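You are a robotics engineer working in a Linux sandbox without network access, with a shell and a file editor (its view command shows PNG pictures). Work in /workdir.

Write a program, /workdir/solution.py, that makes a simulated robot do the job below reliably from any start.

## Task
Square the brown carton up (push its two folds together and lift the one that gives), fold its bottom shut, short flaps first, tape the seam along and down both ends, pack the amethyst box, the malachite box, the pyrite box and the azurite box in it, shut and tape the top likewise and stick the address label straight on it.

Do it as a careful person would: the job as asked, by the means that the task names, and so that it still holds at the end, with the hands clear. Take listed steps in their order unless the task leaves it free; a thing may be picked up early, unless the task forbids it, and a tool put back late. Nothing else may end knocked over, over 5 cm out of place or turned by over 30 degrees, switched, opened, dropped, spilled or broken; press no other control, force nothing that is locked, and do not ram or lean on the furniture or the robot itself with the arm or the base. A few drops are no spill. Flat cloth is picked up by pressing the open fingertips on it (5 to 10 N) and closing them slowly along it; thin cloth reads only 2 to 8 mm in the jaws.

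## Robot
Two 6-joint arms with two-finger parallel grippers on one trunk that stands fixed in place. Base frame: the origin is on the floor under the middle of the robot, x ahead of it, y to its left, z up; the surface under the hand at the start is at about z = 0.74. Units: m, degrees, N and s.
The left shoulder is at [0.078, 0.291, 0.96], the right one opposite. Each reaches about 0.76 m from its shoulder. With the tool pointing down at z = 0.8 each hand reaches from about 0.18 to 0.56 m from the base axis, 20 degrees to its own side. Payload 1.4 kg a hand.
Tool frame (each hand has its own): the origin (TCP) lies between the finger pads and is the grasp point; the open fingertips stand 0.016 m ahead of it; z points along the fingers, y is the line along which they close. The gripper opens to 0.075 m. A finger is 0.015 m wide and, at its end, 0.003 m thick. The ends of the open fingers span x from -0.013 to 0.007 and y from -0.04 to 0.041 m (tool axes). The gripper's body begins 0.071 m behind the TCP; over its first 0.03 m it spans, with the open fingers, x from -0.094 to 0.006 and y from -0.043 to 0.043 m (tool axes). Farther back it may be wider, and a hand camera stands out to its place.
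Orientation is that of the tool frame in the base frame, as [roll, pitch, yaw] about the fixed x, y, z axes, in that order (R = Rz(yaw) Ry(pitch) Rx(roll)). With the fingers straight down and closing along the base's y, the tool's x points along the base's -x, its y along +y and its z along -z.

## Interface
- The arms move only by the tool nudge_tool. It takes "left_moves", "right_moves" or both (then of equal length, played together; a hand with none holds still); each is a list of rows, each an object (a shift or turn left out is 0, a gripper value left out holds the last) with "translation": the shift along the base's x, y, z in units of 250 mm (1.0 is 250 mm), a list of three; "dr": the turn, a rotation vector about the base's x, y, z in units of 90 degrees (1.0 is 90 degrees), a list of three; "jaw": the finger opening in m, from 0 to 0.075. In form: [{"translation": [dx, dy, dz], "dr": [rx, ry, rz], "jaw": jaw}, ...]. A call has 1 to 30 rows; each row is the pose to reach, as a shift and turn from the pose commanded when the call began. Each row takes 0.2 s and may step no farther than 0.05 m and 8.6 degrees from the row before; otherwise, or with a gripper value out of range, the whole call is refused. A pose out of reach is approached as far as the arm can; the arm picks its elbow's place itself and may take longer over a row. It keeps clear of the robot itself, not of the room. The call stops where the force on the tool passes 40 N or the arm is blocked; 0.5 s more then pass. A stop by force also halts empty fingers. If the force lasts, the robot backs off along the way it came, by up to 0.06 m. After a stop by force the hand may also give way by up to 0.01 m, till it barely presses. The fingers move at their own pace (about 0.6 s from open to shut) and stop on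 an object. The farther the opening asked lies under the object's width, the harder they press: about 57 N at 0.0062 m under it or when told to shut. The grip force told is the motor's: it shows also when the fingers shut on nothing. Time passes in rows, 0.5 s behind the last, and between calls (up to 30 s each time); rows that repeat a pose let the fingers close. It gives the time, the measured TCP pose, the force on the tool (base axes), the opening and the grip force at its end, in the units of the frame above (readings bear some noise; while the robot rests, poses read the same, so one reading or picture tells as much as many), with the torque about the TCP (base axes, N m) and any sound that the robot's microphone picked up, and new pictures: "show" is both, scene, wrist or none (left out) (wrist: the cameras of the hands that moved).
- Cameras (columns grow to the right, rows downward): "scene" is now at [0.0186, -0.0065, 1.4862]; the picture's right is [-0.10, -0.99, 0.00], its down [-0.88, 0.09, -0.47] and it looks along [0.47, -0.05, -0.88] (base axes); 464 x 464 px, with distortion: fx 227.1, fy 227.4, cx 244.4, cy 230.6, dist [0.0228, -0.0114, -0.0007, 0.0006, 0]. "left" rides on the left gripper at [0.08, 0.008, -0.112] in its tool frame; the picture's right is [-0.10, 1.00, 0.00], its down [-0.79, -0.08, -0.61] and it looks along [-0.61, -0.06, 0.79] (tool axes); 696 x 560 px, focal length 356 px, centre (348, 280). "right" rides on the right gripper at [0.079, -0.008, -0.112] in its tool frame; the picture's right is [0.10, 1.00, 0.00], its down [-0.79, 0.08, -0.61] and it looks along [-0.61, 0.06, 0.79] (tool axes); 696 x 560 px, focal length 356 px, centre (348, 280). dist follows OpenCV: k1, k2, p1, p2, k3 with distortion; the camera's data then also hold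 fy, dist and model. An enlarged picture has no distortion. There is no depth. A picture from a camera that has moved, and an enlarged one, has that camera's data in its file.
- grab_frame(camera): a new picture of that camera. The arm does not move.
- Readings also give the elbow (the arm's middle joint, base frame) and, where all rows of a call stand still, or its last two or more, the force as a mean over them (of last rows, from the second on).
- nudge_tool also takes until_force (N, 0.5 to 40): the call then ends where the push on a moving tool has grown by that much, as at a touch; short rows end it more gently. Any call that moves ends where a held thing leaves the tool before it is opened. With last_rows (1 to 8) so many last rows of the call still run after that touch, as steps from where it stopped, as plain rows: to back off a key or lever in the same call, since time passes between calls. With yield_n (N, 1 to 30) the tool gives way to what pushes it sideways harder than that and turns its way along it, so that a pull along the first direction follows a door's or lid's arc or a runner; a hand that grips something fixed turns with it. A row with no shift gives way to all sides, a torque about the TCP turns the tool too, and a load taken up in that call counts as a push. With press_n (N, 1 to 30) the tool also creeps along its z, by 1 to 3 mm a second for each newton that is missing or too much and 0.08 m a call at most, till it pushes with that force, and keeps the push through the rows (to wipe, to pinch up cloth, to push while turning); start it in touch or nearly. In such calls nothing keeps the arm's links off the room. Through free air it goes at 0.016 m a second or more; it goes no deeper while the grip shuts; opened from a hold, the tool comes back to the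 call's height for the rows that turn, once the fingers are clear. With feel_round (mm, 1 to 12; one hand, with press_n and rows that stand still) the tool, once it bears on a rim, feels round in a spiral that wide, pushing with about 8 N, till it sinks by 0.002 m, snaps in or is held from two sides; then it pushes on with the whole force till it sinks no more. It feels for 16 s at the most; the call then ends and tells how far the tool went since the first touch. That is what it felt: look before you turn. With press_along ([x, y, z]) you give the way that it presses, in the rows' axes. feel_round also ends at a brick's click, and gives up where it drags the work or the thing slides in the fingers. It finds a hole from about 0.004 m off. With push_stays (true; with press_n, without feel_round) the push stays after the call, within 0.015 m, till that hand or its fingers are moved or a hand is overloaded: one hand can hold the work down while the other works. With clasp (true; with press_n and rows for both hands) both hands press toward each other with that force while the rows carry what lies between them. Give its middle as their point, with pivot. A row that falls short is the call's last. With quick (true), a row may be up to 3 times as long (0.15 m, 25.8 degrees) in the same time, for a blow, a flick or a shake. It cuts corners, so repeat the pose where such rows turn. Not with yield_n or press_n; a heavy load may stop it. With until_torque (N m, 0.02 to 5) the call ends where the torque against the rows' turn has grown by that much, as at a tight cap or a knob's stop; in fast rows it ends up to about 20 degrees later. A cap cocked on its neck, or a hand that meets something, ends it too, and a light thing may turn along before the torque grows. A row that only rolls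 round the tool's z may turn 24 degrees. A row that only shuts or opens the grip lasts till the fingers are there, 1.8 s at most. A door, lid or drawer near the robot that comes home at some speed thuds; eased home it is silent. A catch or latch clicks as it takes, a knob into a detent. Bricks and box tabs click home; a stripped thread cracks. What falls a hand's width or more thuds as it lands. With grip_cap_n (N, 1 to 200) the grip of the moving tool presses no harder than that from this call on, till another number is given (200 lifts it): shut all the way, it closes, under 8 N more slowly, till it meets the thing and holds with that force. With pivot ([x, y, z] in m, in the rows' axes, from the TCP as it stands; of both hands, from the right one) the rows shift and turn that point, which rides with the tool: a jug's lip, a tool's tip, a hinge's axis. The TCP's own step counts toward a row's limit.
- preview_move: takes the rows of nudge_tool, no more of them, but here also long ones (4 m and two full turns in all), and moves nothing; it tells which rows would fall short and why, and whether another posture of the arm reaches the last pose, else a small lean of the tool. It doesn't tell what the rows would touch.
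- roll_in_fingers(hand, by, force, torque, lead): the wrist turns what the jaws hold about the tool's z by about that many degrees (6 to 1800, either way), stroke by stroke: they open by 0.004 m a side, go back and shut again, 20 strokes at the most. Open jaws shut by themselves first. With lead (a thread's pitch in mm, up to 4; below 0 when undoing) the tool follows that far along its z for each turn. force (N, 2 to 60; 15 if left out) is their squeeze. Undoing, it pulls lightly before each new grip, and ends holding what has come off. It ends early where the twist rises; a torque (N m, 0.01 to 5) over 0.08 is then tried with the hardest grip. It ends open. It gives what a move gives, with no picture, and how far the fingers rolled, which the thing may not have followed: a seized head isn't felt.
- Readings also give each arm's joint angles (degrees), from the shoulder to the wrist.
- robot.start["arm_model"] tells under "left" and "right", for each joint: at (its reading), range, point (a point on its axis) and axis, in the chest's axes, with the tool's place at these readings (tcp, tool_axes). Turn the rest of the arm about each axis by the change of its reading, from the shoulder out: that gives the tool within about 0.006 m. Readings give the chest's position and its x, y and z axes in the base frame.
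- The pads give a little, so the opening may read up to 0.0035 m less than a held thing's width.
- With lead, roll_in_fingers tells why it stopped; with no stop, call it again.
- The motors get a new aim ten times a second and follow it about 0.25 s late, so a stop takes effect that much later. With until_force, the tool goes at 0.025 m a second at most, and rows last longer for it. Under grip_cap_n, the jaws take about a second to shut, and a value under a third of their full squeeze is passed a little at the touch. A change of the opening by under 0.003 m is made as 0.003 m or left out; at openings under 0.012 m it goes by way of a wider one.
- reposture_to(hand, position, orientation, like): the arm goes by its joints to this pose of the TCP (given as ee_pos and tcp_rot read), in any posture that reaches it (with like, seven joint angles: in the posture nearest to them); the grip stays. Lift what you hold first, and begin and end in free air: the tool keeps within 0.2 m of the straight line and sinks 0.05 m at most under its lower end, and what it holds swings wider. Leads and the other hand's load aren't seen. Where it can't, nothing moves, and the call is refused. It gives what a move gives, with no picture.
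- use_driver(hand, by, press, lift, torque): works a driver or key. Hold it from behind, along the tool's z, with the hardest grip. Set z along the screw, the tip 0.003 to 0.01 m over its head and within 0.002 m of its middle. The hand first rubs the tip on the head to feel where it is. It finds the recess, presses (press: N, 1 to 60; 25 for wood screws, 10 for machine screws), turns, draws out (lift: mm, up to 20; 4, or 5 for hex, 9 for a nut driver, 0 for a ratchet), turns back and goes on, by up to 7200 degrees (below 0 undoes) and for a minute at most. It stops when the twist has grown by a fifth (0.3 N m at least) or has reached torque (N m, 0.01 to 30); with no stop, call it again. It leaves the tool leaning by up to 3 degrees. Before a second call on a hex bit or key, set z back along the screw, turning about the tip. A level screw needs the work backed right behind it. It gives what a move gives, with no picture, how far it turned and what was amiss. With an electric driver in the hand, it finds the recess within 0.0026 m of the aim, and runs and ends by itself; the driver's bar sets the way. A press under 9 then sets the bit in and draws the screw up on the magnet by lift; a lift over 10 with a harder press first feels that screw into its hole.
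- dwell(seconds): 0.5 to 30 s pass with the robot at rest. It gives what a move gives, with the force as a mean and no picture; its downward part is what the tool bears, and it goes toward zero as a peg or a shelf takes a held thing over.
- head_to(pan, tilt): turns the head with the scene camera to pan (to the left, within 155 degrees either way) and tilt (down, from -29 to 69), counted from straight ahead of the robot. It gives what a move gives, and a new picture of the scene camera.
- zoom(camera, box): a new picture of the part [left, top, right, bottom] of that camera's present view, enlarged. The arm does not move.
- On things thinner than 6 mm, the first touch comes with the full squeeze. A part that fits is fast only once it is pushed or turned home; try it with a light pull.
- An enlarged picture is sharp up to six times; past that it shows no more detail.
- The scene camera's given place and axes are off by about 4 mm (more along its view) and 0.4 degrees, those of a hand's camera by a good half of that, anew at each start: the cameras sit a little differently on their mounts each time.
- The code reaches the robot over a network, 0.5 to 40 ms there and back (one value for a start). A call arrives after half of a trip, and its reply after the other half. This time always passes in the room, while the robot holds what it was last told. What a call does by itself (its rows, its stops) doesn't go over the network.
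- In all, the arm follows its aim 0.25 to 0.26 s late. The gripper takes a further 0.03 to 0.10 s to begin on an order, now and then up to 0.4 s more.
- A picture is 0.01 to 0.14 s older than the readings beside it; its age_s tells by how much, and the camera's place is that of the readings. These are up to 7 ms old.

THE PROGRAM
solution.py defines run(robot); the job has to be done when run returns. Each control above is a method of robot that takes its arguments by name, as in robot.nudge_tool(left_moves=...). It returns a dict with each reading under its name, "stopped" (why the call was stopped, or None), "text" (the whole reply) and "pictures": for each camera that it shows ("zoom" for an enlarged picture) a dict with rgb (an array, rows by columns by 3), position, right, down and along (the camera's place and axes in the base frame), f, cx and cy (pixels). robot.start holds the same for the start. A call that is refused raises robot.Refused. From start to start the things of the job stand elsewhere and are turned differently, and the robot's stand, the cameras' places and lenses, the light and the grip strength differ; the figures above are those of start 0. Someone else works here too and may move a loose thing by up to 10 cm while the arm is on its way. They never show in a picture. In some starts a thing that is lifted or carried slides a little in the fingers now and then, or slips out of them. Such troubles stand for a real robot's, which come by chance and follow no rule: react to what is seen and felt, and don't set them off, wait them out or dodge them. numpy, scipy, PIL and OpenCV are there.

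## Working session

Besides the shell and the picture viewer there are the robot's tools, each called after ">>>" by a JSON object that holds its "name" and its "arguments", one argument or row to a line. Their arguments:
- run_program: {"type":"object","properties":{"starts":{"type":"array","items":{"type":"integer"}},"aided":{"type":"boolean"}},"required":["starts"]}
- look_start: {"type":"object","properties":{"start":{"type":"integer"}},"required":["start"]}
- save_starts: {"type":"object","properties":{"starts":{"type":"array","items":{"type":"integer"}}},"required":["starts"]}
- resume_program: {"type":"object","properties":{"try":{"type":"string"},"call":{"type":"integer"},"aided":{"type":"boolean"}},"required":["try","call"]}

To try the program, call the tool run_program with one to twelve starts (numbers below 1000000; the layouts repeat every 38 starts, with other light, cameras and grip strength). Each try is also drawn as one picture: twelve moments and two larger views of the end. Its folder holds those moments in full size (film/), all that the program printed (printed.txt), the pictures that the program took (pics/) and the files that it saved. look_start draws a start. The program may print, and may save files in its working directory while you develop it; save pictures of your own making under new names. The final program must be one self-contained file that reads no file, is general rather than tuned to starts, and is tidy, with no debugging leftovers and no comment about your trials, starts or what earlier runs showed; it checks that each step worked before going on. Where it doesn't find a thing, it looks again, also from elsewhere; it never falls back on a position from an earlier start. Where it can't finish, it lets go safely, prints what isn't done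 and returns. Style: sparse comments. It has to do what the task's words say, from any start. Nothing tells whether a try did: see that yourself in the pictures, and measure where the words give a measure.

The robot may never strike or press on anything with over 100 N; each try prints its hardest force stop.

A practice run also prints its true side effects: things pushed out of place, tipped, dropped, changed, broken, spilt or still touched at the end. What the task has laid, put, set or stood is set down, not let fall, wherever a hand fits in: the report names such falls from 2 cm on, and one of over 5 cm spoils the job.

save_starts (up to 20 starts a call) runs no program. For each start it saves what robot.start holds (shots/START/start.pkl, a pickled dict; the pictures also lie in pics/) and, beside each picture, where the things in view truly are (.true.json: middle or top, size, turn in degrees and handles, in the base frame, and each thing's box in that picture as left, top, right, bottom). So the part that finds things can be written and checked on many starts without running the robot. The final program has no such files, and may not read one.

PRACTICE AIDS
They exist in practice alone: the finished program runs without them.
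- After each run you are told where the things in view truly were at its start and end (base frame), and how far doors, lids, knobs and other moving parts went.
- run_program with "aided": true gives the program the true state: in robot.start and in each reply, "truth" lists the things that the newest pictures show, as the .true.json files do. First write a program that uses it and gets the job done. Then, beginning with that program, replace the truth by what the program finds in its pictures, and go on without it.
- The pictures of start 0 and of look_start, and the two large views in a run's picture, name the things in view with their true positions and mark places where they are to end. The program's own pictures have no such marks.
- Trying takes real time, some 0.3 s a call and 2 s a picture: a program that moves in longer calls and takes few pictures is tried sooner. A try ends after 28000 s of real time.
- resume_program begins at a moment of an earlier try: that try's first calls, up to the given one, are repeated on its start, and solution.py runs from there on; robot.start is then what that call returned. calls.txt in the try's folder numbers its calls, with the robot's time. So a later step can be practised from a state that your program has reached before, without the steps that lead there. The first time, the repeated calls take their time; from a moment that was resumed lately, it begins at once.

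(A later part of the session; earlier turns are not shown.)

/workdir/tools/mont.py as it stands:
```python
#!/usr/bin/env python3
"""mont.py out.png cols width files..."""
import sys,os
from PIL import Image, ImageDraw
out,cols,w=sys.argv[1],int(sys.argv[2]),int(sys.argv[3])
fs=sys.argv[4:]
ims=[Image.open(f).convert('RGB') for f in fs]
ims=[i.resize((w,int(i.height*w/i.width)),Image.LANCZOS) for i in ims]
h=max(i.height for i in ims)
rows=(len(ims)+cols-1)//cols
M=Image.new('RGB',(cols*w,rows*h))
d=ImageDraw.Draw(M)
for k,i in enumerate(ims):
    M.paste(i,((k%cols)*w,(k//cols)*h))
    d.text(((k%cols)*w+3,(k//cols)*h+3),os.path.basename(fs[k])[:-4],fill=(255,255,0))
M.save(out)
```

```bash
cd /workdir && ls && ls src exp tools runs && wc -l src/* exp/* && cat src/a_kin.py src/a_shape.py
```

```text
exp
pics
runs
shots
solution.py
src
start0
tools
exp:
shape.py
sq1.py
sq2.py
sq3.py
survey.py

runs:
002_start1
004_start0
005_start18
006_start14
006_start7
007_start18
008_start18
009_start25
010_start25
011_start25
012_start4
013_start4
014_start4
015_start4
016_start4

src:
a_kin.py
a_shape.py
b_bot.py
y_dbg.py

tools:
build.py
last.sh
mont.py
show.sh
  123 src/a_kin.py
   42 src/a_shape.py
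   95 src/b_bot.py
   91 src/y_dbg.py
   23 exp/shape.py
   24 exp/sq1.py
   29 exp/sq2.py
   19 exp/sq3.py
   13 exp/survey.py
  459 total
import numpy as np
import cv2
from scipy.optimize import least_squares
from scipy.spatial.transform import Rotation

TABLE = 0.74
UP = np.array([0.0, 0.0, 1.0])
EX = np.array([1.0, 0.0, 0.0])
EY = np.array([0.0, 1.0, 0.0])


# ---------------------------------------------------------------- geometry

def vec(*a):
    return np.array(a, float)


def unit(v):
    v = np.asarray(v, float)
    return v / np.linalg.norm(v)


def rot(axis, deg):
    return Rotation.from_rotvec(unit(axis) * np.radians(deg)).as_matrix()


def rotvec(R):
    return Rotation.from_matrix(R).as_rotvec()


def from_rotvec(v):
    return Rotation.from_rotvec(v).as_matrix()


def angle_of(R):
    return np.degrees(np.linalg.norm(rotvec(R)))


def wrap(deg, period=360.0):
    return (deg + period / 2) % period - period / 2


def heading(deg):
    return vec(np.cos(np.radians(deg)), np.sin(np.radians(deg)), 0)


def yaw_of(v):
    return np.degrees(np.arctan2(v[1], v[0]))


def frame(z, y):
    """Tool axes with the fingers along z, closing as nearly as can be along y."""
    z = unit(z)
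    y = unit(y - z * (z @ y))
    return np.column_stack([np.cross(y, z), y, z])


def down(yaw=0.0, lean=0.0, side=0.0):
    """Fingers down, turned by yaw; lean swings the tips ahead, side swings them to the left."""
    return rot(UP, yaw) @ rot(EX, side) @ rot(EY, -lean) @ np.diag([-1.0, 1.0, -1.0])


# -------------------------------------------------------------- kinematics

UPPER, FORE, FORE_BEND, WRIST, TOOL_Z, TOOL_X = 0.264, 0.2522, 13.76, 0.0741, 0.1662, 0.044
LIMITS = np.array([[-148, 173], [-88, 118], [2, 175], [-88, 88], [2, 178], [-118, 118]], float)
SIDE = {'left': 1.0, 'right': -1.0}


def links(hand, q):
    """Shoulder, elbow, wrist, wrist centre, TCP and tool axes at six joint angles."""
    s = SIDE[hand]
    A = rot(UP, -s * q[0])
    shoulder = vec(0.06, 0.3 * s, 0.96) + A @ vec(0.02, 0, 0)
    elbow = shoulder + A @ rot(EY, q[1]) @ UP * UPPER
    wrist = elbow + A @ rot(EY, q[1] + q[2] - FORE_BEND) @ UP * FORE
    B = A @ rot(EY, q[1] + q[2] + q[3])
    centre = wrist + B @ UP * WRIST
    R = B @ rot(EX, -s * (q[4] - 90)) @ rot(UP, -s * q[5])
    return shoulder, elbow, wrist, centre, centre + R @ vec(TOOL_X, 0, TOOL_Z), R


def joints(hand, p, R):
    """Joint angles for a tool pose and how many degrees they keep from their ends (below 0: out of reach)."""
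    s = SIDE[hand]
    w = p - R @ vec(TOOL_X, 0, TOOL_Z) - vec(0.06, 0.3 * s, 0.96)
    az = np.arctan2(w[1], w[0])
    c, n = np.cos(az), np.sin(az)
    M = np.array([[c, n, 0], [-n, c, 0], [0, 0, 1]]) @ R
    pitch = np.arctan2(M[0, 2], M[2, 2])
    if pitch < -np.pi / 2:
        pitch += 2 * np.pi
    swing = np.arcsin(np.clip(M[1, 2], -1, 1))
    roll = np.arctan2(M[1, 0], M[1, 1])
    r = np.hypot(w[0], w[1]) - 0.02 - WRIST * np.sin(pitch)
    h = w[2] - WRIST * np.cos(pitch)
    d = np.hypot(r, h)
    bend = np.arccos(np.clip((d * d - UPPER ** 2 - FORE ** 2) / (2 * UPPER * FORE), -1, 1))
    q1 = np.degrees(np.arctan2(r, h) - np.arctan2(FORE * np.sin(bend), UPPER + FORE * np.cos(bend)))
    q2 = np.degrees(bend) + FORE_BEND
    q = vec(-s * np.degrees(az), q1, q2, np.degrees(pitch) - q1 - q2, 90 + s * np.degrees(swing), -s * np.degrees(roll))
    room = min((q - LIMITS[:, 0]).min(), (LIMITS[:, 1] - q).min(), (UPPER + FORE - 0.004 - d) * 1000)
    return q, room


def jacobian(hand, q):
    """Shift and turn of the tool for each radian of each joint."""
    p, R = links(hand, q)[4:]
    cols = []
    for k in range(6):
        p1, R1 = links(hand, q + 0.01 * np.eye(6)[k])[4:]
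        cols.append(np.r_[p1 - p, rotvec(R1 @ R.T)] / np.radians(0.01))
    return np.array(cols).T


STIFFNESS = vec(80, 80, 80, 10, 10, 10)


def loaded(hand, p, R, force):
    """The aim at which the soft joints hold the pose while the fingertips push with this force."""
    q = joints(hand, p, R)[0]
    torque = jacobian(hand, q).T @ np.r_[force, np.cross(R @ vec(0, 0, 0.012), force)]
    return links(hand, q + np.degrees(torque / STIFFNESS))[4:]


# --------------------------------------------------------------- clearance

def hand_balls(opening):
    """Balls (x, y, z, radius) in tool axes that fill the gripper and its camera."""
    balls = [(0.08, 0, -0.112, 0.022), (0.045, 0, -0.122, 0.01), (0.01, 0, -0.135, 0.01),
             (-0.044, 0, -0.105, 0.032), (-0.044, 0, -0.14, 0.032), (-0.044, 0, -0.17, 0.034),
             (-0.08, 0, -0.092, 0.016)]
    for s in (-1, 1):
        y = opening / 2
        balls += [(-0.003, s * (y + 0.002), 0.01, 0.006), (-0.006, s * (y + 0.004), -0.006, 0.009),
                  (-0.006, s * (y + 0.009), -0.028, 0.011), (-0.024, s * (y + 0.009), -0.032, 0.011),
                  (-0.008, s * (y + 0.022), -0.053, 0.014), (-0.034, s * (y + 0.02), -0.056, 0.015),
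                  (-0.06, s * (y + 0.02), -0.064, 0.014),
                  (-0.008, s * 0.034, -0.08, 0.013), (-0.044, s * 0.034, -0.08, 0.013), (-0.08, s * 0.034, -0.08, 0.013)]
    return np.array(balls)


def arm_balls(hand, p, R, opening, q=None):
    """Middles and radii of balls that fill the hand, the wrist and the forearm."""
    q = joints(hand, p, R)[0] if q is None else q
    _, elbow, wrist, centre = links(hand, q)[:4]
    across = unit(np.cross(UP, centre - vec(0.06, 0.3 * SIDE[hand], 0)))
    front = np.cross(unit(centre - wrist), across)
    balls = hand_balls(opening)
    more = [centre + front * 0.055, wrist + front * 0.04, wrist, wrist * 0.7 + elbow * 0.3, wrist * 0.4 + elbow * 0.6]
    return np.vstack([p + balls[:, :3] @ R.T, more]), np.r_[balls[:, 3], 0.042, 0.04, 0.045, 0.04, 0.04]


def block(centre, size, yaw):
    return np.asarray(centre, float), np.asarray(size, float) / 2, rot(UP, yaw)


def gap(middles, radii, blocks):
    """Least distance of the balls from the blocks; below 0 where they overlap."""
    least = np.inf
    for centre, half, R in blocks:
        d = np.abs((middles - centre) @ R) - half
        d = np.linalg.norm(np.maximum(d, 0), axis=1) + np.minimum(d.max(axis=1), 0)
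        least = min(least, (d - radii).min())
    return least
```

```bash
cd /workdir && cat src/b_bot.py src/y_dbg.py exp/sq2.py exp/sq3.py; cat tools/build.py tools/show.sh
```

```text
# ------------------------------------------------------------------ motion

HANDS = ('left', 'right')


class Trouble(Exception):
    pass


def blend(a, b, t):
    return a[0] + (b[0] - a[0]) * t, from_rotvec(rotvec(b[1] @ a[1].T) * t) @ a[1]


class Bot:
    """Absolute moves on top of nudge_tool; keeps the commanded pose of each hand."""

    def __init__(self, robot):
        self.robot = robot
        self.now = dict(robot.start)
        self.aim = {h: self.read(h) for h in HANDS}
        self.jaw = {h: self.width(h) for h in HANDS}

    def read(self, hand):
        R = Rotation.from_euler('xyz', self.now[hand + '_tcp_rot'], degrees=True).as_matrix()
        return vec(*self.now[hand + '_ee_pos']), R

    def angles(self, hand):
        return np.delete(vec(*self.now[hand + '_joint angles']), 2)

    def width(self, hand):
        return self.now[hand + '_width']

    def force(self, hand):
        return vec(*self.now[hand + '_force'])

    def note(self, reply):
        self.now.update(reply)
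        return reply

    def rows(self, paths, **options):
        """Plays equally long lists of (position, axes, opening); tells why it stopped, if it did."""
        n = len(next(iter(paths.values())))
        for i in range(0, n, 30):
            moves = {}
            for h, path in paths.items():
                p0, R0 = self.aim[h]
                moves[h + '_moves'] = [
                    {'translation': ((p - p0) / 0.25).tolist(), 'dr': (rotvec(R @ R0.T) / (np.pi / 2)).tolist(),
                     **({} if jaw is None else {'jaw': float(jaw)})} for p, R, jaw in path[i:i + 30]]
            reply = self.note(self.robot.nudge_tool(**moves, **options))
            for h, path in paths.items():
                short = any(k.startswith(h + ' hand out of reach') for k in reply)
                self.aim[h] = self.read(h) if reply['stopped'] or short else path[i:i + 30][-1][:2]
                self.jaw[h] = next((j for _, _, j in reversed(path[i:i + 30]) if j is not None), self.jaw[h])
            if reply['stopped']:
                return reply['stopped']
        return None

    def move(self, step=0.03, turn=6.0, hold=0, options=None, **ways):
        """Straight lines through waypoints (position, axes[, opening]), given for one hand or both."""
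        count = max(len(w) for w in ways.values())
        paths = {h: [] for h in ways}
        last = {h: self.aim[h] for h in ways}
        for k in range(count):
            goal = {h: w[min(k, len(w) - 1)] for h, w in ways.items()}
            n = max(max(np.linalg.norm(g[0] - last[h][0]) / step, angle_of(g[1] @ last[h][1].T) / turn)
                    for h, g in goal.items())
            n = max(1, int(np.ceil(n - 1e-6)))
            for h, g in goal.items():
                paths[h] += [(*blend(last[h], g, (i + 1) / n), g[2] if len(g) > 2 else None) for i in range(n)]
                last[h] = g
        for path in paths.values():
            path += [path[-1]] * hold
        return self.rows(paths, **(options or {}))

    def swing(self, step=0.04, **goals):
        """Goes to a pose by the joints, which never leaves the arm's reach."""
        ways = {}
        for h, g in goals.items():
            a, b = joints(h, *self.aim[h])[0], joints(h, g[0], g[1])[0]
            ways[h] = (a, b, g)
        n = 1
        while True:
            paths = {h: [(*links(h, a + (b - a) * (i + 1) / n)[4:], g[2] if len(g) > 2 else None) for i in range(n)]
                     for h, (a, b, g) in ways.items()}
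            if all(np.linalg.norm(u[0] - v[0]) < step and angle_of(u[1] @ v[1].T) < 8.3
                   for h, path in paths.items() for u, v in zip([self.aim[h]] + path, path)) or n > 90:
                return self.rows(paths)
            n += 1

    def grip(self, hand, opening, rows=4, **options):
        self.rows({hand: [(*self.aim[hand], opening)] * rows}, **options)
        return self.width(hand)


import pickle, json, time
np.set_printoptions(precision=4, suppress=True, linewidth=200)
def T(b, name):
    for t in b.now.get('truth') or []:
        if t['name'] == name: return t
def tstate(b):
    out = []
    for t in b.now.get('truth') or []:
        n = t['name'].replace('brown carton', 'C')
        if 'now' in t: out.append(f"{n.replace('C ','').replace(' flap','').replace('bottom','B').replace('top','T').replace(' ','')}={t['now']:.0f}")
        elif n == 'C': out.insert(0, f"C{t['centre']} yaw{t['yaw']} tilt{t['tilt']}")
    return ' '.join(out)
def st(b, tag='', hands=HANDS):
    s = f"[{tag}] t={b.now['t']}"
    for h in hands:
        p, R = b.read(h)
        s += f" | {h[0]} p={p} e={np.round((p-b.aim[h][0])*1000,1)} a={angle_of(R@b.aim[h][1].T):.1f} F={b.force(h)} w={b.width(h)}"
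    if b.now.get('stopped'): s += ' STOP ' + str(b.now['stopped'])
    print(s); print('      ', tstate(b))
def dproj(p, P):
    d = np.array(P) - p['position']; z = d @ p['along']
    return p['cx'] + p['f'] * (d @ p['right']) / z, p['cy'] + p['f'] * (d @ p['down']) / z
_sc = {}
def snap(b, P=(0.42, -0.1, 0.8), h=90, tag='', fresh=False):
    key = str(b.now['head pan, tilt'])
    if key not in _sc or fresh:
        _sc[key] = b.note(b.robot.grab_frame(camera='scene'))['pictures']['scene']
    u, v = dproj(_sc[key], P)
    u = min(max(u, h), 464 - h); v = min(max(v, h), 464 - h)
    r = b.note(b.robot.zoom(camera='scene', box=[int(u - h), int(v - h), int(u + h), int(v + h)]))
    st(b, tag)
    return r['pictures']['zoom']
def tp(p, R, jaw=None):
    p = np.array(p, float) - R @ vec(-0.003, 0, 0.016)
    return (p, R) if jaw is None else (p, R, jaw)
def tipof(b, h):
    p, R = b.read(h); return p + R @ vec(-0.003, 0, 0.016)
def shift(b, h, d):
    return (b.aim[h][0] + np.array(d, float), b.aim[h][1])
def st(b, tag='', hands=HANDS):
    s = f"[{tag}] t={b.now['t']}"
    f = lambda v, k=1, d=0: '[' + ' '.join(f'{x*k:.{d}f}' for x in v) + ']'
    for h in hands:
        p, R = b.read(h)
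        s += f" |{h[0]} tip{f(tipof(b,h),1000)} e{f(p-b.aim[h][0],1000)} a{angle_of(R@b.aim[h][1].T):.0f} F{f(b.force(h))} w{b.width(h)*1000:.0f}"
    if b.now.get('stopped'): s += ' STOP ' + str(b.now['stopped'])[11:70]
    print(s, '\n     ', tstate(b))
def tstate(b):
    d = {t['name'].replace('brown carton', 'C'): t for t in b.now.get('truth') or []}
    s = ''
    if 'C' in d: s += f"C{d['C']['centre']} y{d['C']['yaw']:.0f} t{d['C']['tilt']}"
    g = lambda n: f"{d[n]['now']:.0f}" if n in d else '?'
    s += ' W ' + '/'.join(g(f'C {w} wall') for w in ('left', 'right', 'back'))
    for e in ('bottom', 'top'):
        s += f' {e[0].upper()}(l/r/f/b) ' + '/'.join(g(f'C {w} {e} flap') for w in ('left', 'right', 'front', 'back'))
    return s
import builtins
def print(*a, **k):
    with open('log.txt', 'a') as f: builtins.print(*a, file=f, **k)
def stiff(b, h):
    q = b.angles(h); qc = joints(h, *b.aim[h])[0]
    tau = jacobian(h, q).T @ np.r_[b.force(h), b.now[h + '_wrist_torque']]
    print('   ', h, 'dq', np.round(q - qc, 1), 'tau', np.round(tau, 2), 'k', np.round(tau / np.radians(q - qc + 1e-6)))
def true_blocks(b):
    out = []
    for t in b.now['truth']:
        if t['name'].endswith(('box', 'label', 'feeder', 'gun')):
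            out.append(block(t['centre'], t['size'], t['yaw']))
    return out
def clear(b, h, pose, jaw):
    m, r = arm_balls(h, pose[0], pose[1], jaw)
    big = r > 0.0095
    return round(gap(m, r, true_blocks(b)), 3), round((m[big, 2] - r[big]).min() - TABLE, 3), round(joints(h, pose[0], pose[1])[1])
_rows = Bot.rows
def _logged(self, paths, **o):
    r = _rows(self, paths, **o)
    with open('aims.pkl', 'ab') as f: pickle.dump((self.now['t'], self.aim, self.jaw), f)
    return r
Bot.rows = _logged
def restore(b, *runs):
    import os
    for run in runs:
        fn = f'/workdir/runs/{run}/aims.pkl'
        if not os.path.exists(fn): continue
        with open(fn, 'rb') as f:
            while True:
                try: t, aim, jaw = pickle.load(f)
                except EOFError: break
                if t <= b.now['t'] + 0.05: b.aim, b.jaw = aim, jaw

def openup(b, cy=-0.035, cx=0.43, F=18, top=90):
    RR=down(-90,0); RL=down(0,0,-25)
    b.swing(left=tp((cx,cy+0.125,0.86),down(0),0.05),right=tp((cx,cy-0.265,0.86),RR,0.05))
    b.move(left=[tp((cx-0.01,cy+0.125,0.80),RL,0),tp((cx-0.01,cy+0.125,0.735),RL)],right=[tp((cx,cy-0.265,0.80),RR),tp((cx,cy-0.265,0.738),RR)],step=0.015)
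    A=vec(cx-0.005,cy+0.112,0.737); yB=cy-0.105+0.007
    def fold(a,r=0.14): return vec(cx,yB-r*np.cos(np.radians(a))-0.006,0.737+r*np.sin(np.radians(a)))
    def at(a,f):
        RL=down(-np.interp(a,[30,80],[0,35]),np.interp(a,[30,80],[0,25]),-np.interp(a,[30,80],[25,50]))
        RL=rot(UP,np.interp(a,[30,80],[0,35]))@down(0,0,-np.interp(a,[30,80],[25,58]))
        u=unit(A-fold(a))
        print(clear(b,'left',tp(A,RL),0))
        b.move(step=0.008,turn=3,left=[loaded('left',*tp(A,RL),vec(0,-f*u[1],-2))],right=[loaded('right',*tp(fold(a),RR),f*u)]); st(b,f'open {a} {f}')
    for a,f in ((2,2),(2,F),(10,F),(20,F),(30,12),(45,8),(60,6),(75,4),(90,3)):
        at(a,f)
    return at,fold,RR

def run(robot):
    b=Bot(robot)
    b.note(robot.head_to(pan=-5,tilt=58))
    C=(0.43,-0.05,0.80)
    at,fold,RR=openup(b)
    snap(b,C,90,'90')
    for top in (90,105,120):
        at(top,3)
        snap(b,C,90,f'{top}')
        for a in (80,65,50):
            b.move(right=[tp(fold(a),RR)],step=0.01); st(b,f'back {a}')
        at(75,4)

def run(robot):
    b=Bot(robot)
    C=(0.43,-0.05,0.80); cx=0.43; yB=-0.135; RR=down(-90,0)
    def fold(a,r=0.125): return vec(cx,yB-r*np.cos(np.radians(a))-0.004,0.737+r*np.sin(np.radians(a)))
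    snap(b,C,90,'start')
    def release(tag):
        for k in range(3):
            b.move(right=[tp((cx,tipof(b,'right')[1]-0.055,0.89),RR)],step=0.012); st(b,'releasing '+tag,['right'])
        b.note(robot.dwell(seconds=6)); st(b,'later',['right'])
    release('90')
    for top in (110,125):
        a0=T(b,'brown carton left wall')['now']; cy=T(b,'brown carton')['centre'][1]
        z=0.737+0.14*np.sin(np.radians(a0))-0.012
        b.move(right=[tp((cx,min(tipof(b,'right')[1],cy-0.13-0.14*np.cos(np.radians(a0))),z),RR)])
        b.move(right=[tp(fold(a,0.135)+vec(0,0.012,-0.005),RR) for a in np.arange(a0,top+1,5)],step=0.012); st(b,f'at {top}',['right'])
        snap(b,C,90,'top')
        release(str(top))
    snap(b,C,90,'rel')
#!/usr/bin/env python3
import sys,glob
parts=[f for f in sorted(glob.glob('/workdir/src/*.py'))]
if len(sys.argv)>1:
    parts=[f for f in parts if not f.split('/')[-1].startswith('z_')]+[f'/workdir/exp/{n}.py' for n in sys.argv[1:]]
else:
    parts=[f for f in parts if not f.split('/')[-1].startswith('y_')]
s=''.join(open(f).read() for f in parts)
compile(s,'solution.py','exec')
open('/workdir/solution.py','w').write(s)
print('built',len(s.splitlines()),'lines')
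#!/bin/bash
# show.sh [cols] [width] [first] [count]: log + montage of zooms of the newest run
d=${RUN:-$(/workdir/tools/last.sh)}; cd $d; echo $d; [ -z "$NOLOG" ] && cat log.txt 2>/dev/null | tail -${TAIL:-200}; cat printed.txt | tail -20
f=($(ls pics/*zoom.png 2>/dev/null)); f=("${f[@]:${3:-0}:${4:-24}}")
[ ${#f[@]} -gt 0 ] && /workdir/tools/mont.py /tmp/m.png ${1:-4} ${2:-400} "${f[@]}"
```

```bash
cd /workdir && ls runs/006_start7 runs/006_start7/pics runs/016_start4 runs/007_start18/pics pics; cat runs/016_start4/log.txt | tail -40; cat runs/016_start4/calls.txt | head -40; cat shots/4/pics/000_scene.true.json | head -c 5000
```

```text
pics:

runs/006_start7:
calls.txt
film
film.png
pics
printed.txt
solution.py
survey.pkl

runs/006_start7/pics:
000_left.json
000_left.png
000_right.json
000_right.png
000_scene.json
000_scene.png
002_scene.json
002_scene.png
003_zoom.json
003_zoom.png
004_zoom.json
004_zoom.png
005_zoom.json
005_zoom.png

runs/007_start18/pics:
000_left.json
000_left.png
000_right.json
000_right.png
000_scene.json
000_scene.png
002_scene.json
002_scene.png
004_right.json
004_right.png
005_zoom.json
005_zoom.png
007_right.json
007_right.png
008_zoom.json
008_zoom.png
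012_scene.json
012_scene.png
013_zoom.json
013_zoom.png
015_zoom.json
015_zoom.png
017_zoom.json
017_zoom.png
020_zoom.json
020_zoom.png
022_zoom.json
022_zoom.png

runs/016_start4:
aims.pkl
calls.txt
film
film.png
log.txt
pics
printed.txt
solution.py
[start] t=20.5 |l tip[431 80 741] e[0 0 0] a0 F[1 3 3] w0 |r tip[430 -136 884] e[0 0 0] a0 F[-2 -2 3] w50 
      C[0.431, -0.03, 0.743] y-89 t1 W 92/92/88 B(l/r/f/b) 0/-0/0/0 T(l/r/f/b) 0/-0/?/0
[releasing 90] t=22.1 |r tip[428 -186 880] e[-2 5 -10] a2 F[-0 -1 -1] w50 
      C[0.429, -0.03, 0.743] y-89 t0 W 72/72/108 B(l/r/f/b) 0/-0/0/0 T(l/r/f/b) 0/-0/?/0
[releasing 90] t=23.7 |r tip[428 -233 879] e[-2 8 -11] a2 F[2 0 0] w50 
      C[0.429, -0.033, 0.742] y-89 t0 W 36/36/144 B(l/r/f/b) 0/-0/0/0 T(l/r/f/b) 0/-0/?/0
[releasing 90] t=25.0 |r tip[429 -280 881] e[-1 8 -9] a2 F[-1 -0 -1] w50 
      C[0.429, -0.033, 0.742] y-89 t0 W 36/36/144 B(l/r/f/b) 0/-0/0/0 T(l/r/f/b) 0/-0/?/0
[later] t=31.5 |r tip[429 -280 882] e[-1 8 -8] a1 F[-0 -0 -0] w50 
      C[0.429, -0.033, 0.742] y-89 t0 W 36/36/144 B(l/r/f/b) 0/-0/0/0 T(l/r/f/b) 0/-0/?/0
[at 110] t=36.8 |r tip[428 -112 862] e[-2 -21 0] a4 F[-2 -9 4] w50 
      C[0.433, -0.017, 0.798] y-88 t31 W 69/69/111 B(l/r/f/b) 0/-0/0/0 T(l/r/f/b) 0/-0/?/0
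[top] t=36.8 |l tip[430 78 741] e[-1 -2 0] a0 F[0 3 3] w0 |r tip[428 -112 862] e[-2 -21 0] a4 F[-2 -9 4] w50 
      C[0.433, -0.017, 0.798] y-88 t31 W 69/69/111 B(l/r/f/b) 0/-0/0/0 T(l/r/f/b) 0/-0/1/?
[releasing 110] t=38.9 |r tip[429 -163 879] e[-1 4 -11] a1 F[3 1 -0] w50 
      C[0.433, -0.025, 0.781] y-88 t21 W 57/57/123 B(l/r/f/b) 0/-0/0/0 T(l/r/f/b) 0/-0/?/0
[releasing 110] t=40.4 |r tip[428 -213 879] e[-2 5 -11] a2 F[4 -0 0] w50 
      C[0.432, -0.031, 0.753] y-89 t6 W 56/56/124 B(l/r/f/b) 0/-0/0/0 T(l/r/f/b) 0/-0/?/0
[releasing 110] t=42.0 |r tip[427 -262 879] e[-2 6 -11] a2 F[-1 1 -1] w50 
      C[0.432, -0.033, 0.742] y-89 t0 W 37/37/143 B(l/r/f/b) 0/-0/0/0 T(l/r/f/b) 0/-0/1/?
[later] t=48.5 |r tip[427 -262 880] e[-2 6 -10] a2 F[1 1 0] w50 
      C[0.432, -0.033, 0.742] y-89 t0 W 37/37/143 B(l/r/f/b) 0/-0/0/0 T(l/r/f/b) 0/-0/1/?
[at 125] t=54.4 |r tip[426 -116 848] e[-3 -58 0] a10 F[-0 -13 8] w50 
      C[0.437, -0.021, 0.79] y-88 t26 W 80/80/100 B(l/r/f/b) 0/-0/0/0 T(l/r/f/b) 0/-0/3/?
[top] t=54.4 |l tip[430 79 741] e[-1 -2 0] a0 F[0 4 4] w0 |r tip[426 -116 848] e[-3 -58 0] a10 F[-0 -13 8] w50 
      C[0.437, -0.021, 0.79] y-88 t26 W 80/80/100 B(l/r/f/b) 0/-0/0/0 T(l/r/f/b) 0/-0/3/?
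[releasing 125] t=57.2 |r tip[429 -166 877] e[-0 5 -13] a1 F[-0 0 0] w50 
      C[0.438, -0.025, 0.778] y-88 t20 W 58/58/122 B(l/r/f/b) 0/-0/0/0 T(l/r/f/b) 0/-0/?/0
[releasing 125] t=58.7 |r tip[428 -216 878] e[-2 5 -12] a2 F[-0 1 -0] w50 
      C[0.439, -0.031, 0.749] y-87 t4 W 57/57/123 B(l/r/f/b) 0/-0/0/0 T(l/r/f/b) 0/-0/1/?
[releasing 125] t=60.3 |r tip[428 -266 880] e[-1 6 -11] a2 F[0 0 -0] w50 
      C[0.439, -0.032, 0.742] y-87 t0 W 38/38/142 B(l/r/f/b) 0/-0/0/0 T(l/r/f/b) 0/-0/1/?
[later] t=66.8 |r tip[429 -266 880] e[-1 6 -10] a2 F[0 -1 -0] w50 
      C[0.439, -0.032, 0.742] y-87 t0 W 38/38/142 B(l/r/f/b) 0/-0/0/0 T(l/r/f/b) 0/-0/1/?
[rel] t=66.8 |l tip[429 77 741] e[-2 -3 0] a0 F[1 3 3] w0 |r tip[429 -266 880] e[-1 6 -10] a2 F[0 -1 -0] w50 
      C[0.439, -0.032, 0.742] y-87 t0 W 38/38/142 B(l/r/f/b) 0/-0/0/0 T(l/r/f/b) 0/-0/1/?
1 1.3 s head_to
2 4.0 s nudge_tool
3 6.6 s nudge_tool
4 8.0 s nudge_tool
5 10.6 s nudge_tool
6 11.8 s nudge_tool
7 12.9 s nudge_tool
8 14.3 s nudge_tool
9 15.6 s nudge_tool
10 17.4 s nudge_tool
11 18.9 s nudge_tool
12 20.5 s nudge_tool
13 20.5 s grab_frame
14 20.6 s zoom
15 22.1 s nudge_tool
16 23.7 s nudge_tool
17 25.0 s nudge_tool
18 31.5 s dwell
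19 32.7 s nudge_tool
20 36.8 s nudge_tool
21 36.9 s zoom
22 38.9 s nudge_tool
23 40.4 s nudge_tool
24 42.0 s nudge_tool
25 48.5 s dwell
26 49.6 s nudge_tool
27 54.4 s nudge_tool
28 54.4 s zoom
29 57.2 s nudge_tool
30 58.7 s nudge_tool
31 60.3 s nudge_tool
32 66.8 s dwell
33 66.8 s zoom
{"time_s": 0.0, "things": [{"name": "brown carton", "centre": [0.43, -0.035, 0.742], "size": [0.21, 0.096, 0.004], "yaw": -90.0, "tilt": 0, "foot_top_z": [0.74, 0.743]}, {"name": "amethyst box", "centre": [0.335, 0.172, 0.757], "size": [0.062, 0.046, 0.034], "yaw": -85.0, "tilt": 0, "foot_top_z": [0.74, 0.774], "box": [212, 251, 230, 267]}, {"name": "brown carton inside", "top": [0.387, -0.035, 0.813], "size": [0.198, 0.128], "yaw": -90.0}, {"name": "malachite box", "centre": [0.328, 0.37, 0.757], "size": [0.062, 0.046, 0.034], "yaw": -53.0, "tilt": 0, "foot_top_z": [0.74, 0.774], "box": [161, 241, 182, 260]}, {"name": "pyrite box", "centre": [0.577, 0.111, 0.757], "size": [0.062, 0.046, 0.034], "yaw": 16.0, "tilt": 0, "foot_top_z": [0.74, 0.774], "box": [244, 204, 255, 220]}, {"name": "azurite box", "centre": [0.462, 0.319, 0.757], "size": [0.062, 0.046, 0.034], "yaw": -9.0, "tilt": 0, "foot_top_z": [0.74, 0.774], "box": [187, 216, 201, 234]}, {"name": "address label", "centre": [0.56, 0.22, 0.815], "size": [0.076, 0.114, 0.0], "yaw": -90.0, "tilt": 0, "foot_top_z": [0.814, 0.816], "box": [211, 191, 236, 215]}, {"name": "brown carton left bottom flap", "centre": [0.35, 0.0, 0.748], "handles": [[0.322, -0.022, 0.749]], "moves": "turns", "axis": [0.0, -1.0, 0.03], "pivot": [0.385, 0.0, 0.748], "now": 0.0, "shut_open": [90.0, 0.0], "box": [247, 254, 285, 276]}, {"name": "brown carton front bottom flap", "centre": [0.346, -0.035, 0.742], "handles": [[0.318, -0.001, 0.742]], "moves": "turns",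 "axis": [0.0, 1.0, 0.0], "pivot": [0.381, -0.035, 0.742], "now": 0.0, "shut_open": [90.0, 0.0], "box": [246, 262, 301, 283]}, {"name": "brown carton left wall", "centre": [0.429, 0.0, 0.748], "moves": "turns", "axis": [-1.0, 0.0, 0.0], "pivot": [0.43, -0.07, 0.749], "now": 2.0, "shut_open": [90.0, 0.0], "box": [250, 247, 286, 260]}, {"name": "brown carton back bottom flap", "centre": [0.346, -0.175, 0.751], "handles": [[0.318, -0.209, 0.751]], "moves": "turns", "axis": [0.0, -1.0, 0.0], "pivot": [0.381, -0.175, 0.751], "now": 0.0, "shut_open": [90.0, 0.0], "box": [284, 262, 342, 291]}, {"name": "brown carton back wall", "centre": [0.43, -0.175, 0.751], "moves": "turns", "axis": [-1.0, 0.0, 0.0], "pivot": [0.43, -0.28, 0.749], "now": 178.0, "shut_open": [90.0, 0.0], "box": [285, 242, 343, 272]}, {"name": "brown carton left top flap", "centre": [0.509, 0.0, 0.748], "handles": [[0.537, 0.0, 0.748]], "moves": "turns", "axis": [0.0, 1.0, -0.03], "pivot": [0.474, 0.0, 0.748], "now": 0.0, "shut_open": [90.0, 0.0]}, {"name": "brown carton front top flap", "centre": [0.513, -0.035, 0.742], "handles": [[0.541, -0.035, 0.742]], "moves": "turns", "axis": [0.0, -1.0, 0.0], "pivot": [0.478, -0.035, 0.742], "now": 0.0, "shut_open": [90.0, 0.0]}, {"name": "label feeder", "centre": [0.586, 0.22, 0.777], "size": [0.12, 0.118, 0.075], "yaw": -90.0, "tilt": 0, "foot_top_z": [0.74, 0.815], "box": [210, 186, 242, 220]}, {"name": "brown carton back top flap", "centre": [0.513, -0.175, 0.751], "handles": [[0.541, -0.175, 0.751]], "moves": "turns", "axis": [0.0, 1.0, 0.0], "pivot": [0.478, -0.175, 0.751], "now": 0.0, "shut_open": [90.0, 0.0], "box": [301, 228, 341, 249]}]}
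```

>>> {"name": "look_start", "arguments": {
  "start": 4
}}

```text
t: 0.0
left_ee_pos: [0.3159, 0.2368, 0.9883]
left_tcp_rot: [-179.9, -0.1, -180.0]
left_force: [-1.0, 0.2, -0.3]
left_wrist_torque: [-0.01, -0.02, -0.01]
left_width: 0.0751
left_grasp_force: 0.0
left_joint angles: [11.9, 7.5, 0.0, 94.7, 77.8, 89.9, 11.9]
left_elbow: [0.1128, 0.2888, 1.222]
right_ee_pos: [0.2735, -0.0078, 0.9538]
right_tcp_rot: [-179.8, 0.2, -179.8]
right_force: [0.0, -0.4, 0.5]
right_wrist_torque: [-0.01, 0.03, -0.02]
right_width: 0.0751
right_grasp_force: 0.1
right_joint angles: [48.7, 26.4, 0.0, 77.9, 75.8, 90.3, 48.5]
right_elbow: [0.151, -0.197, 1.1959]
chest position: [-0.0, 0.0003, 0.9601]
chest axes: [[1.0, 0.0004, 0.0], [-0.0004, 1.0, 0.0], [0.0, 0.0, 1.0]]
head pan, tilt: [12.1, 57.8]
pictures: runs/017_start4/pics/000_scene.png, runs/017_start4/pics/000_right.png, runs/017_start4/pics/000_left.png
```

View /workdir/runs/017_start4/pics/000_scene.png

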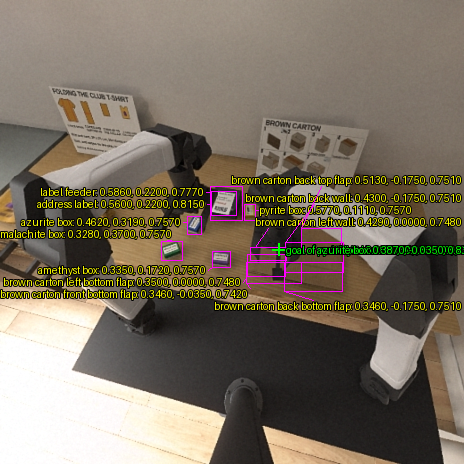

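```bash
cd /workdir && python tools/mont.py /tmp/m.png 3 464 runs/006_start7/pics/00[345]_zoom.png runs/006_start14/pics/00[345]_zoom.png
```

```text
(no output)
```

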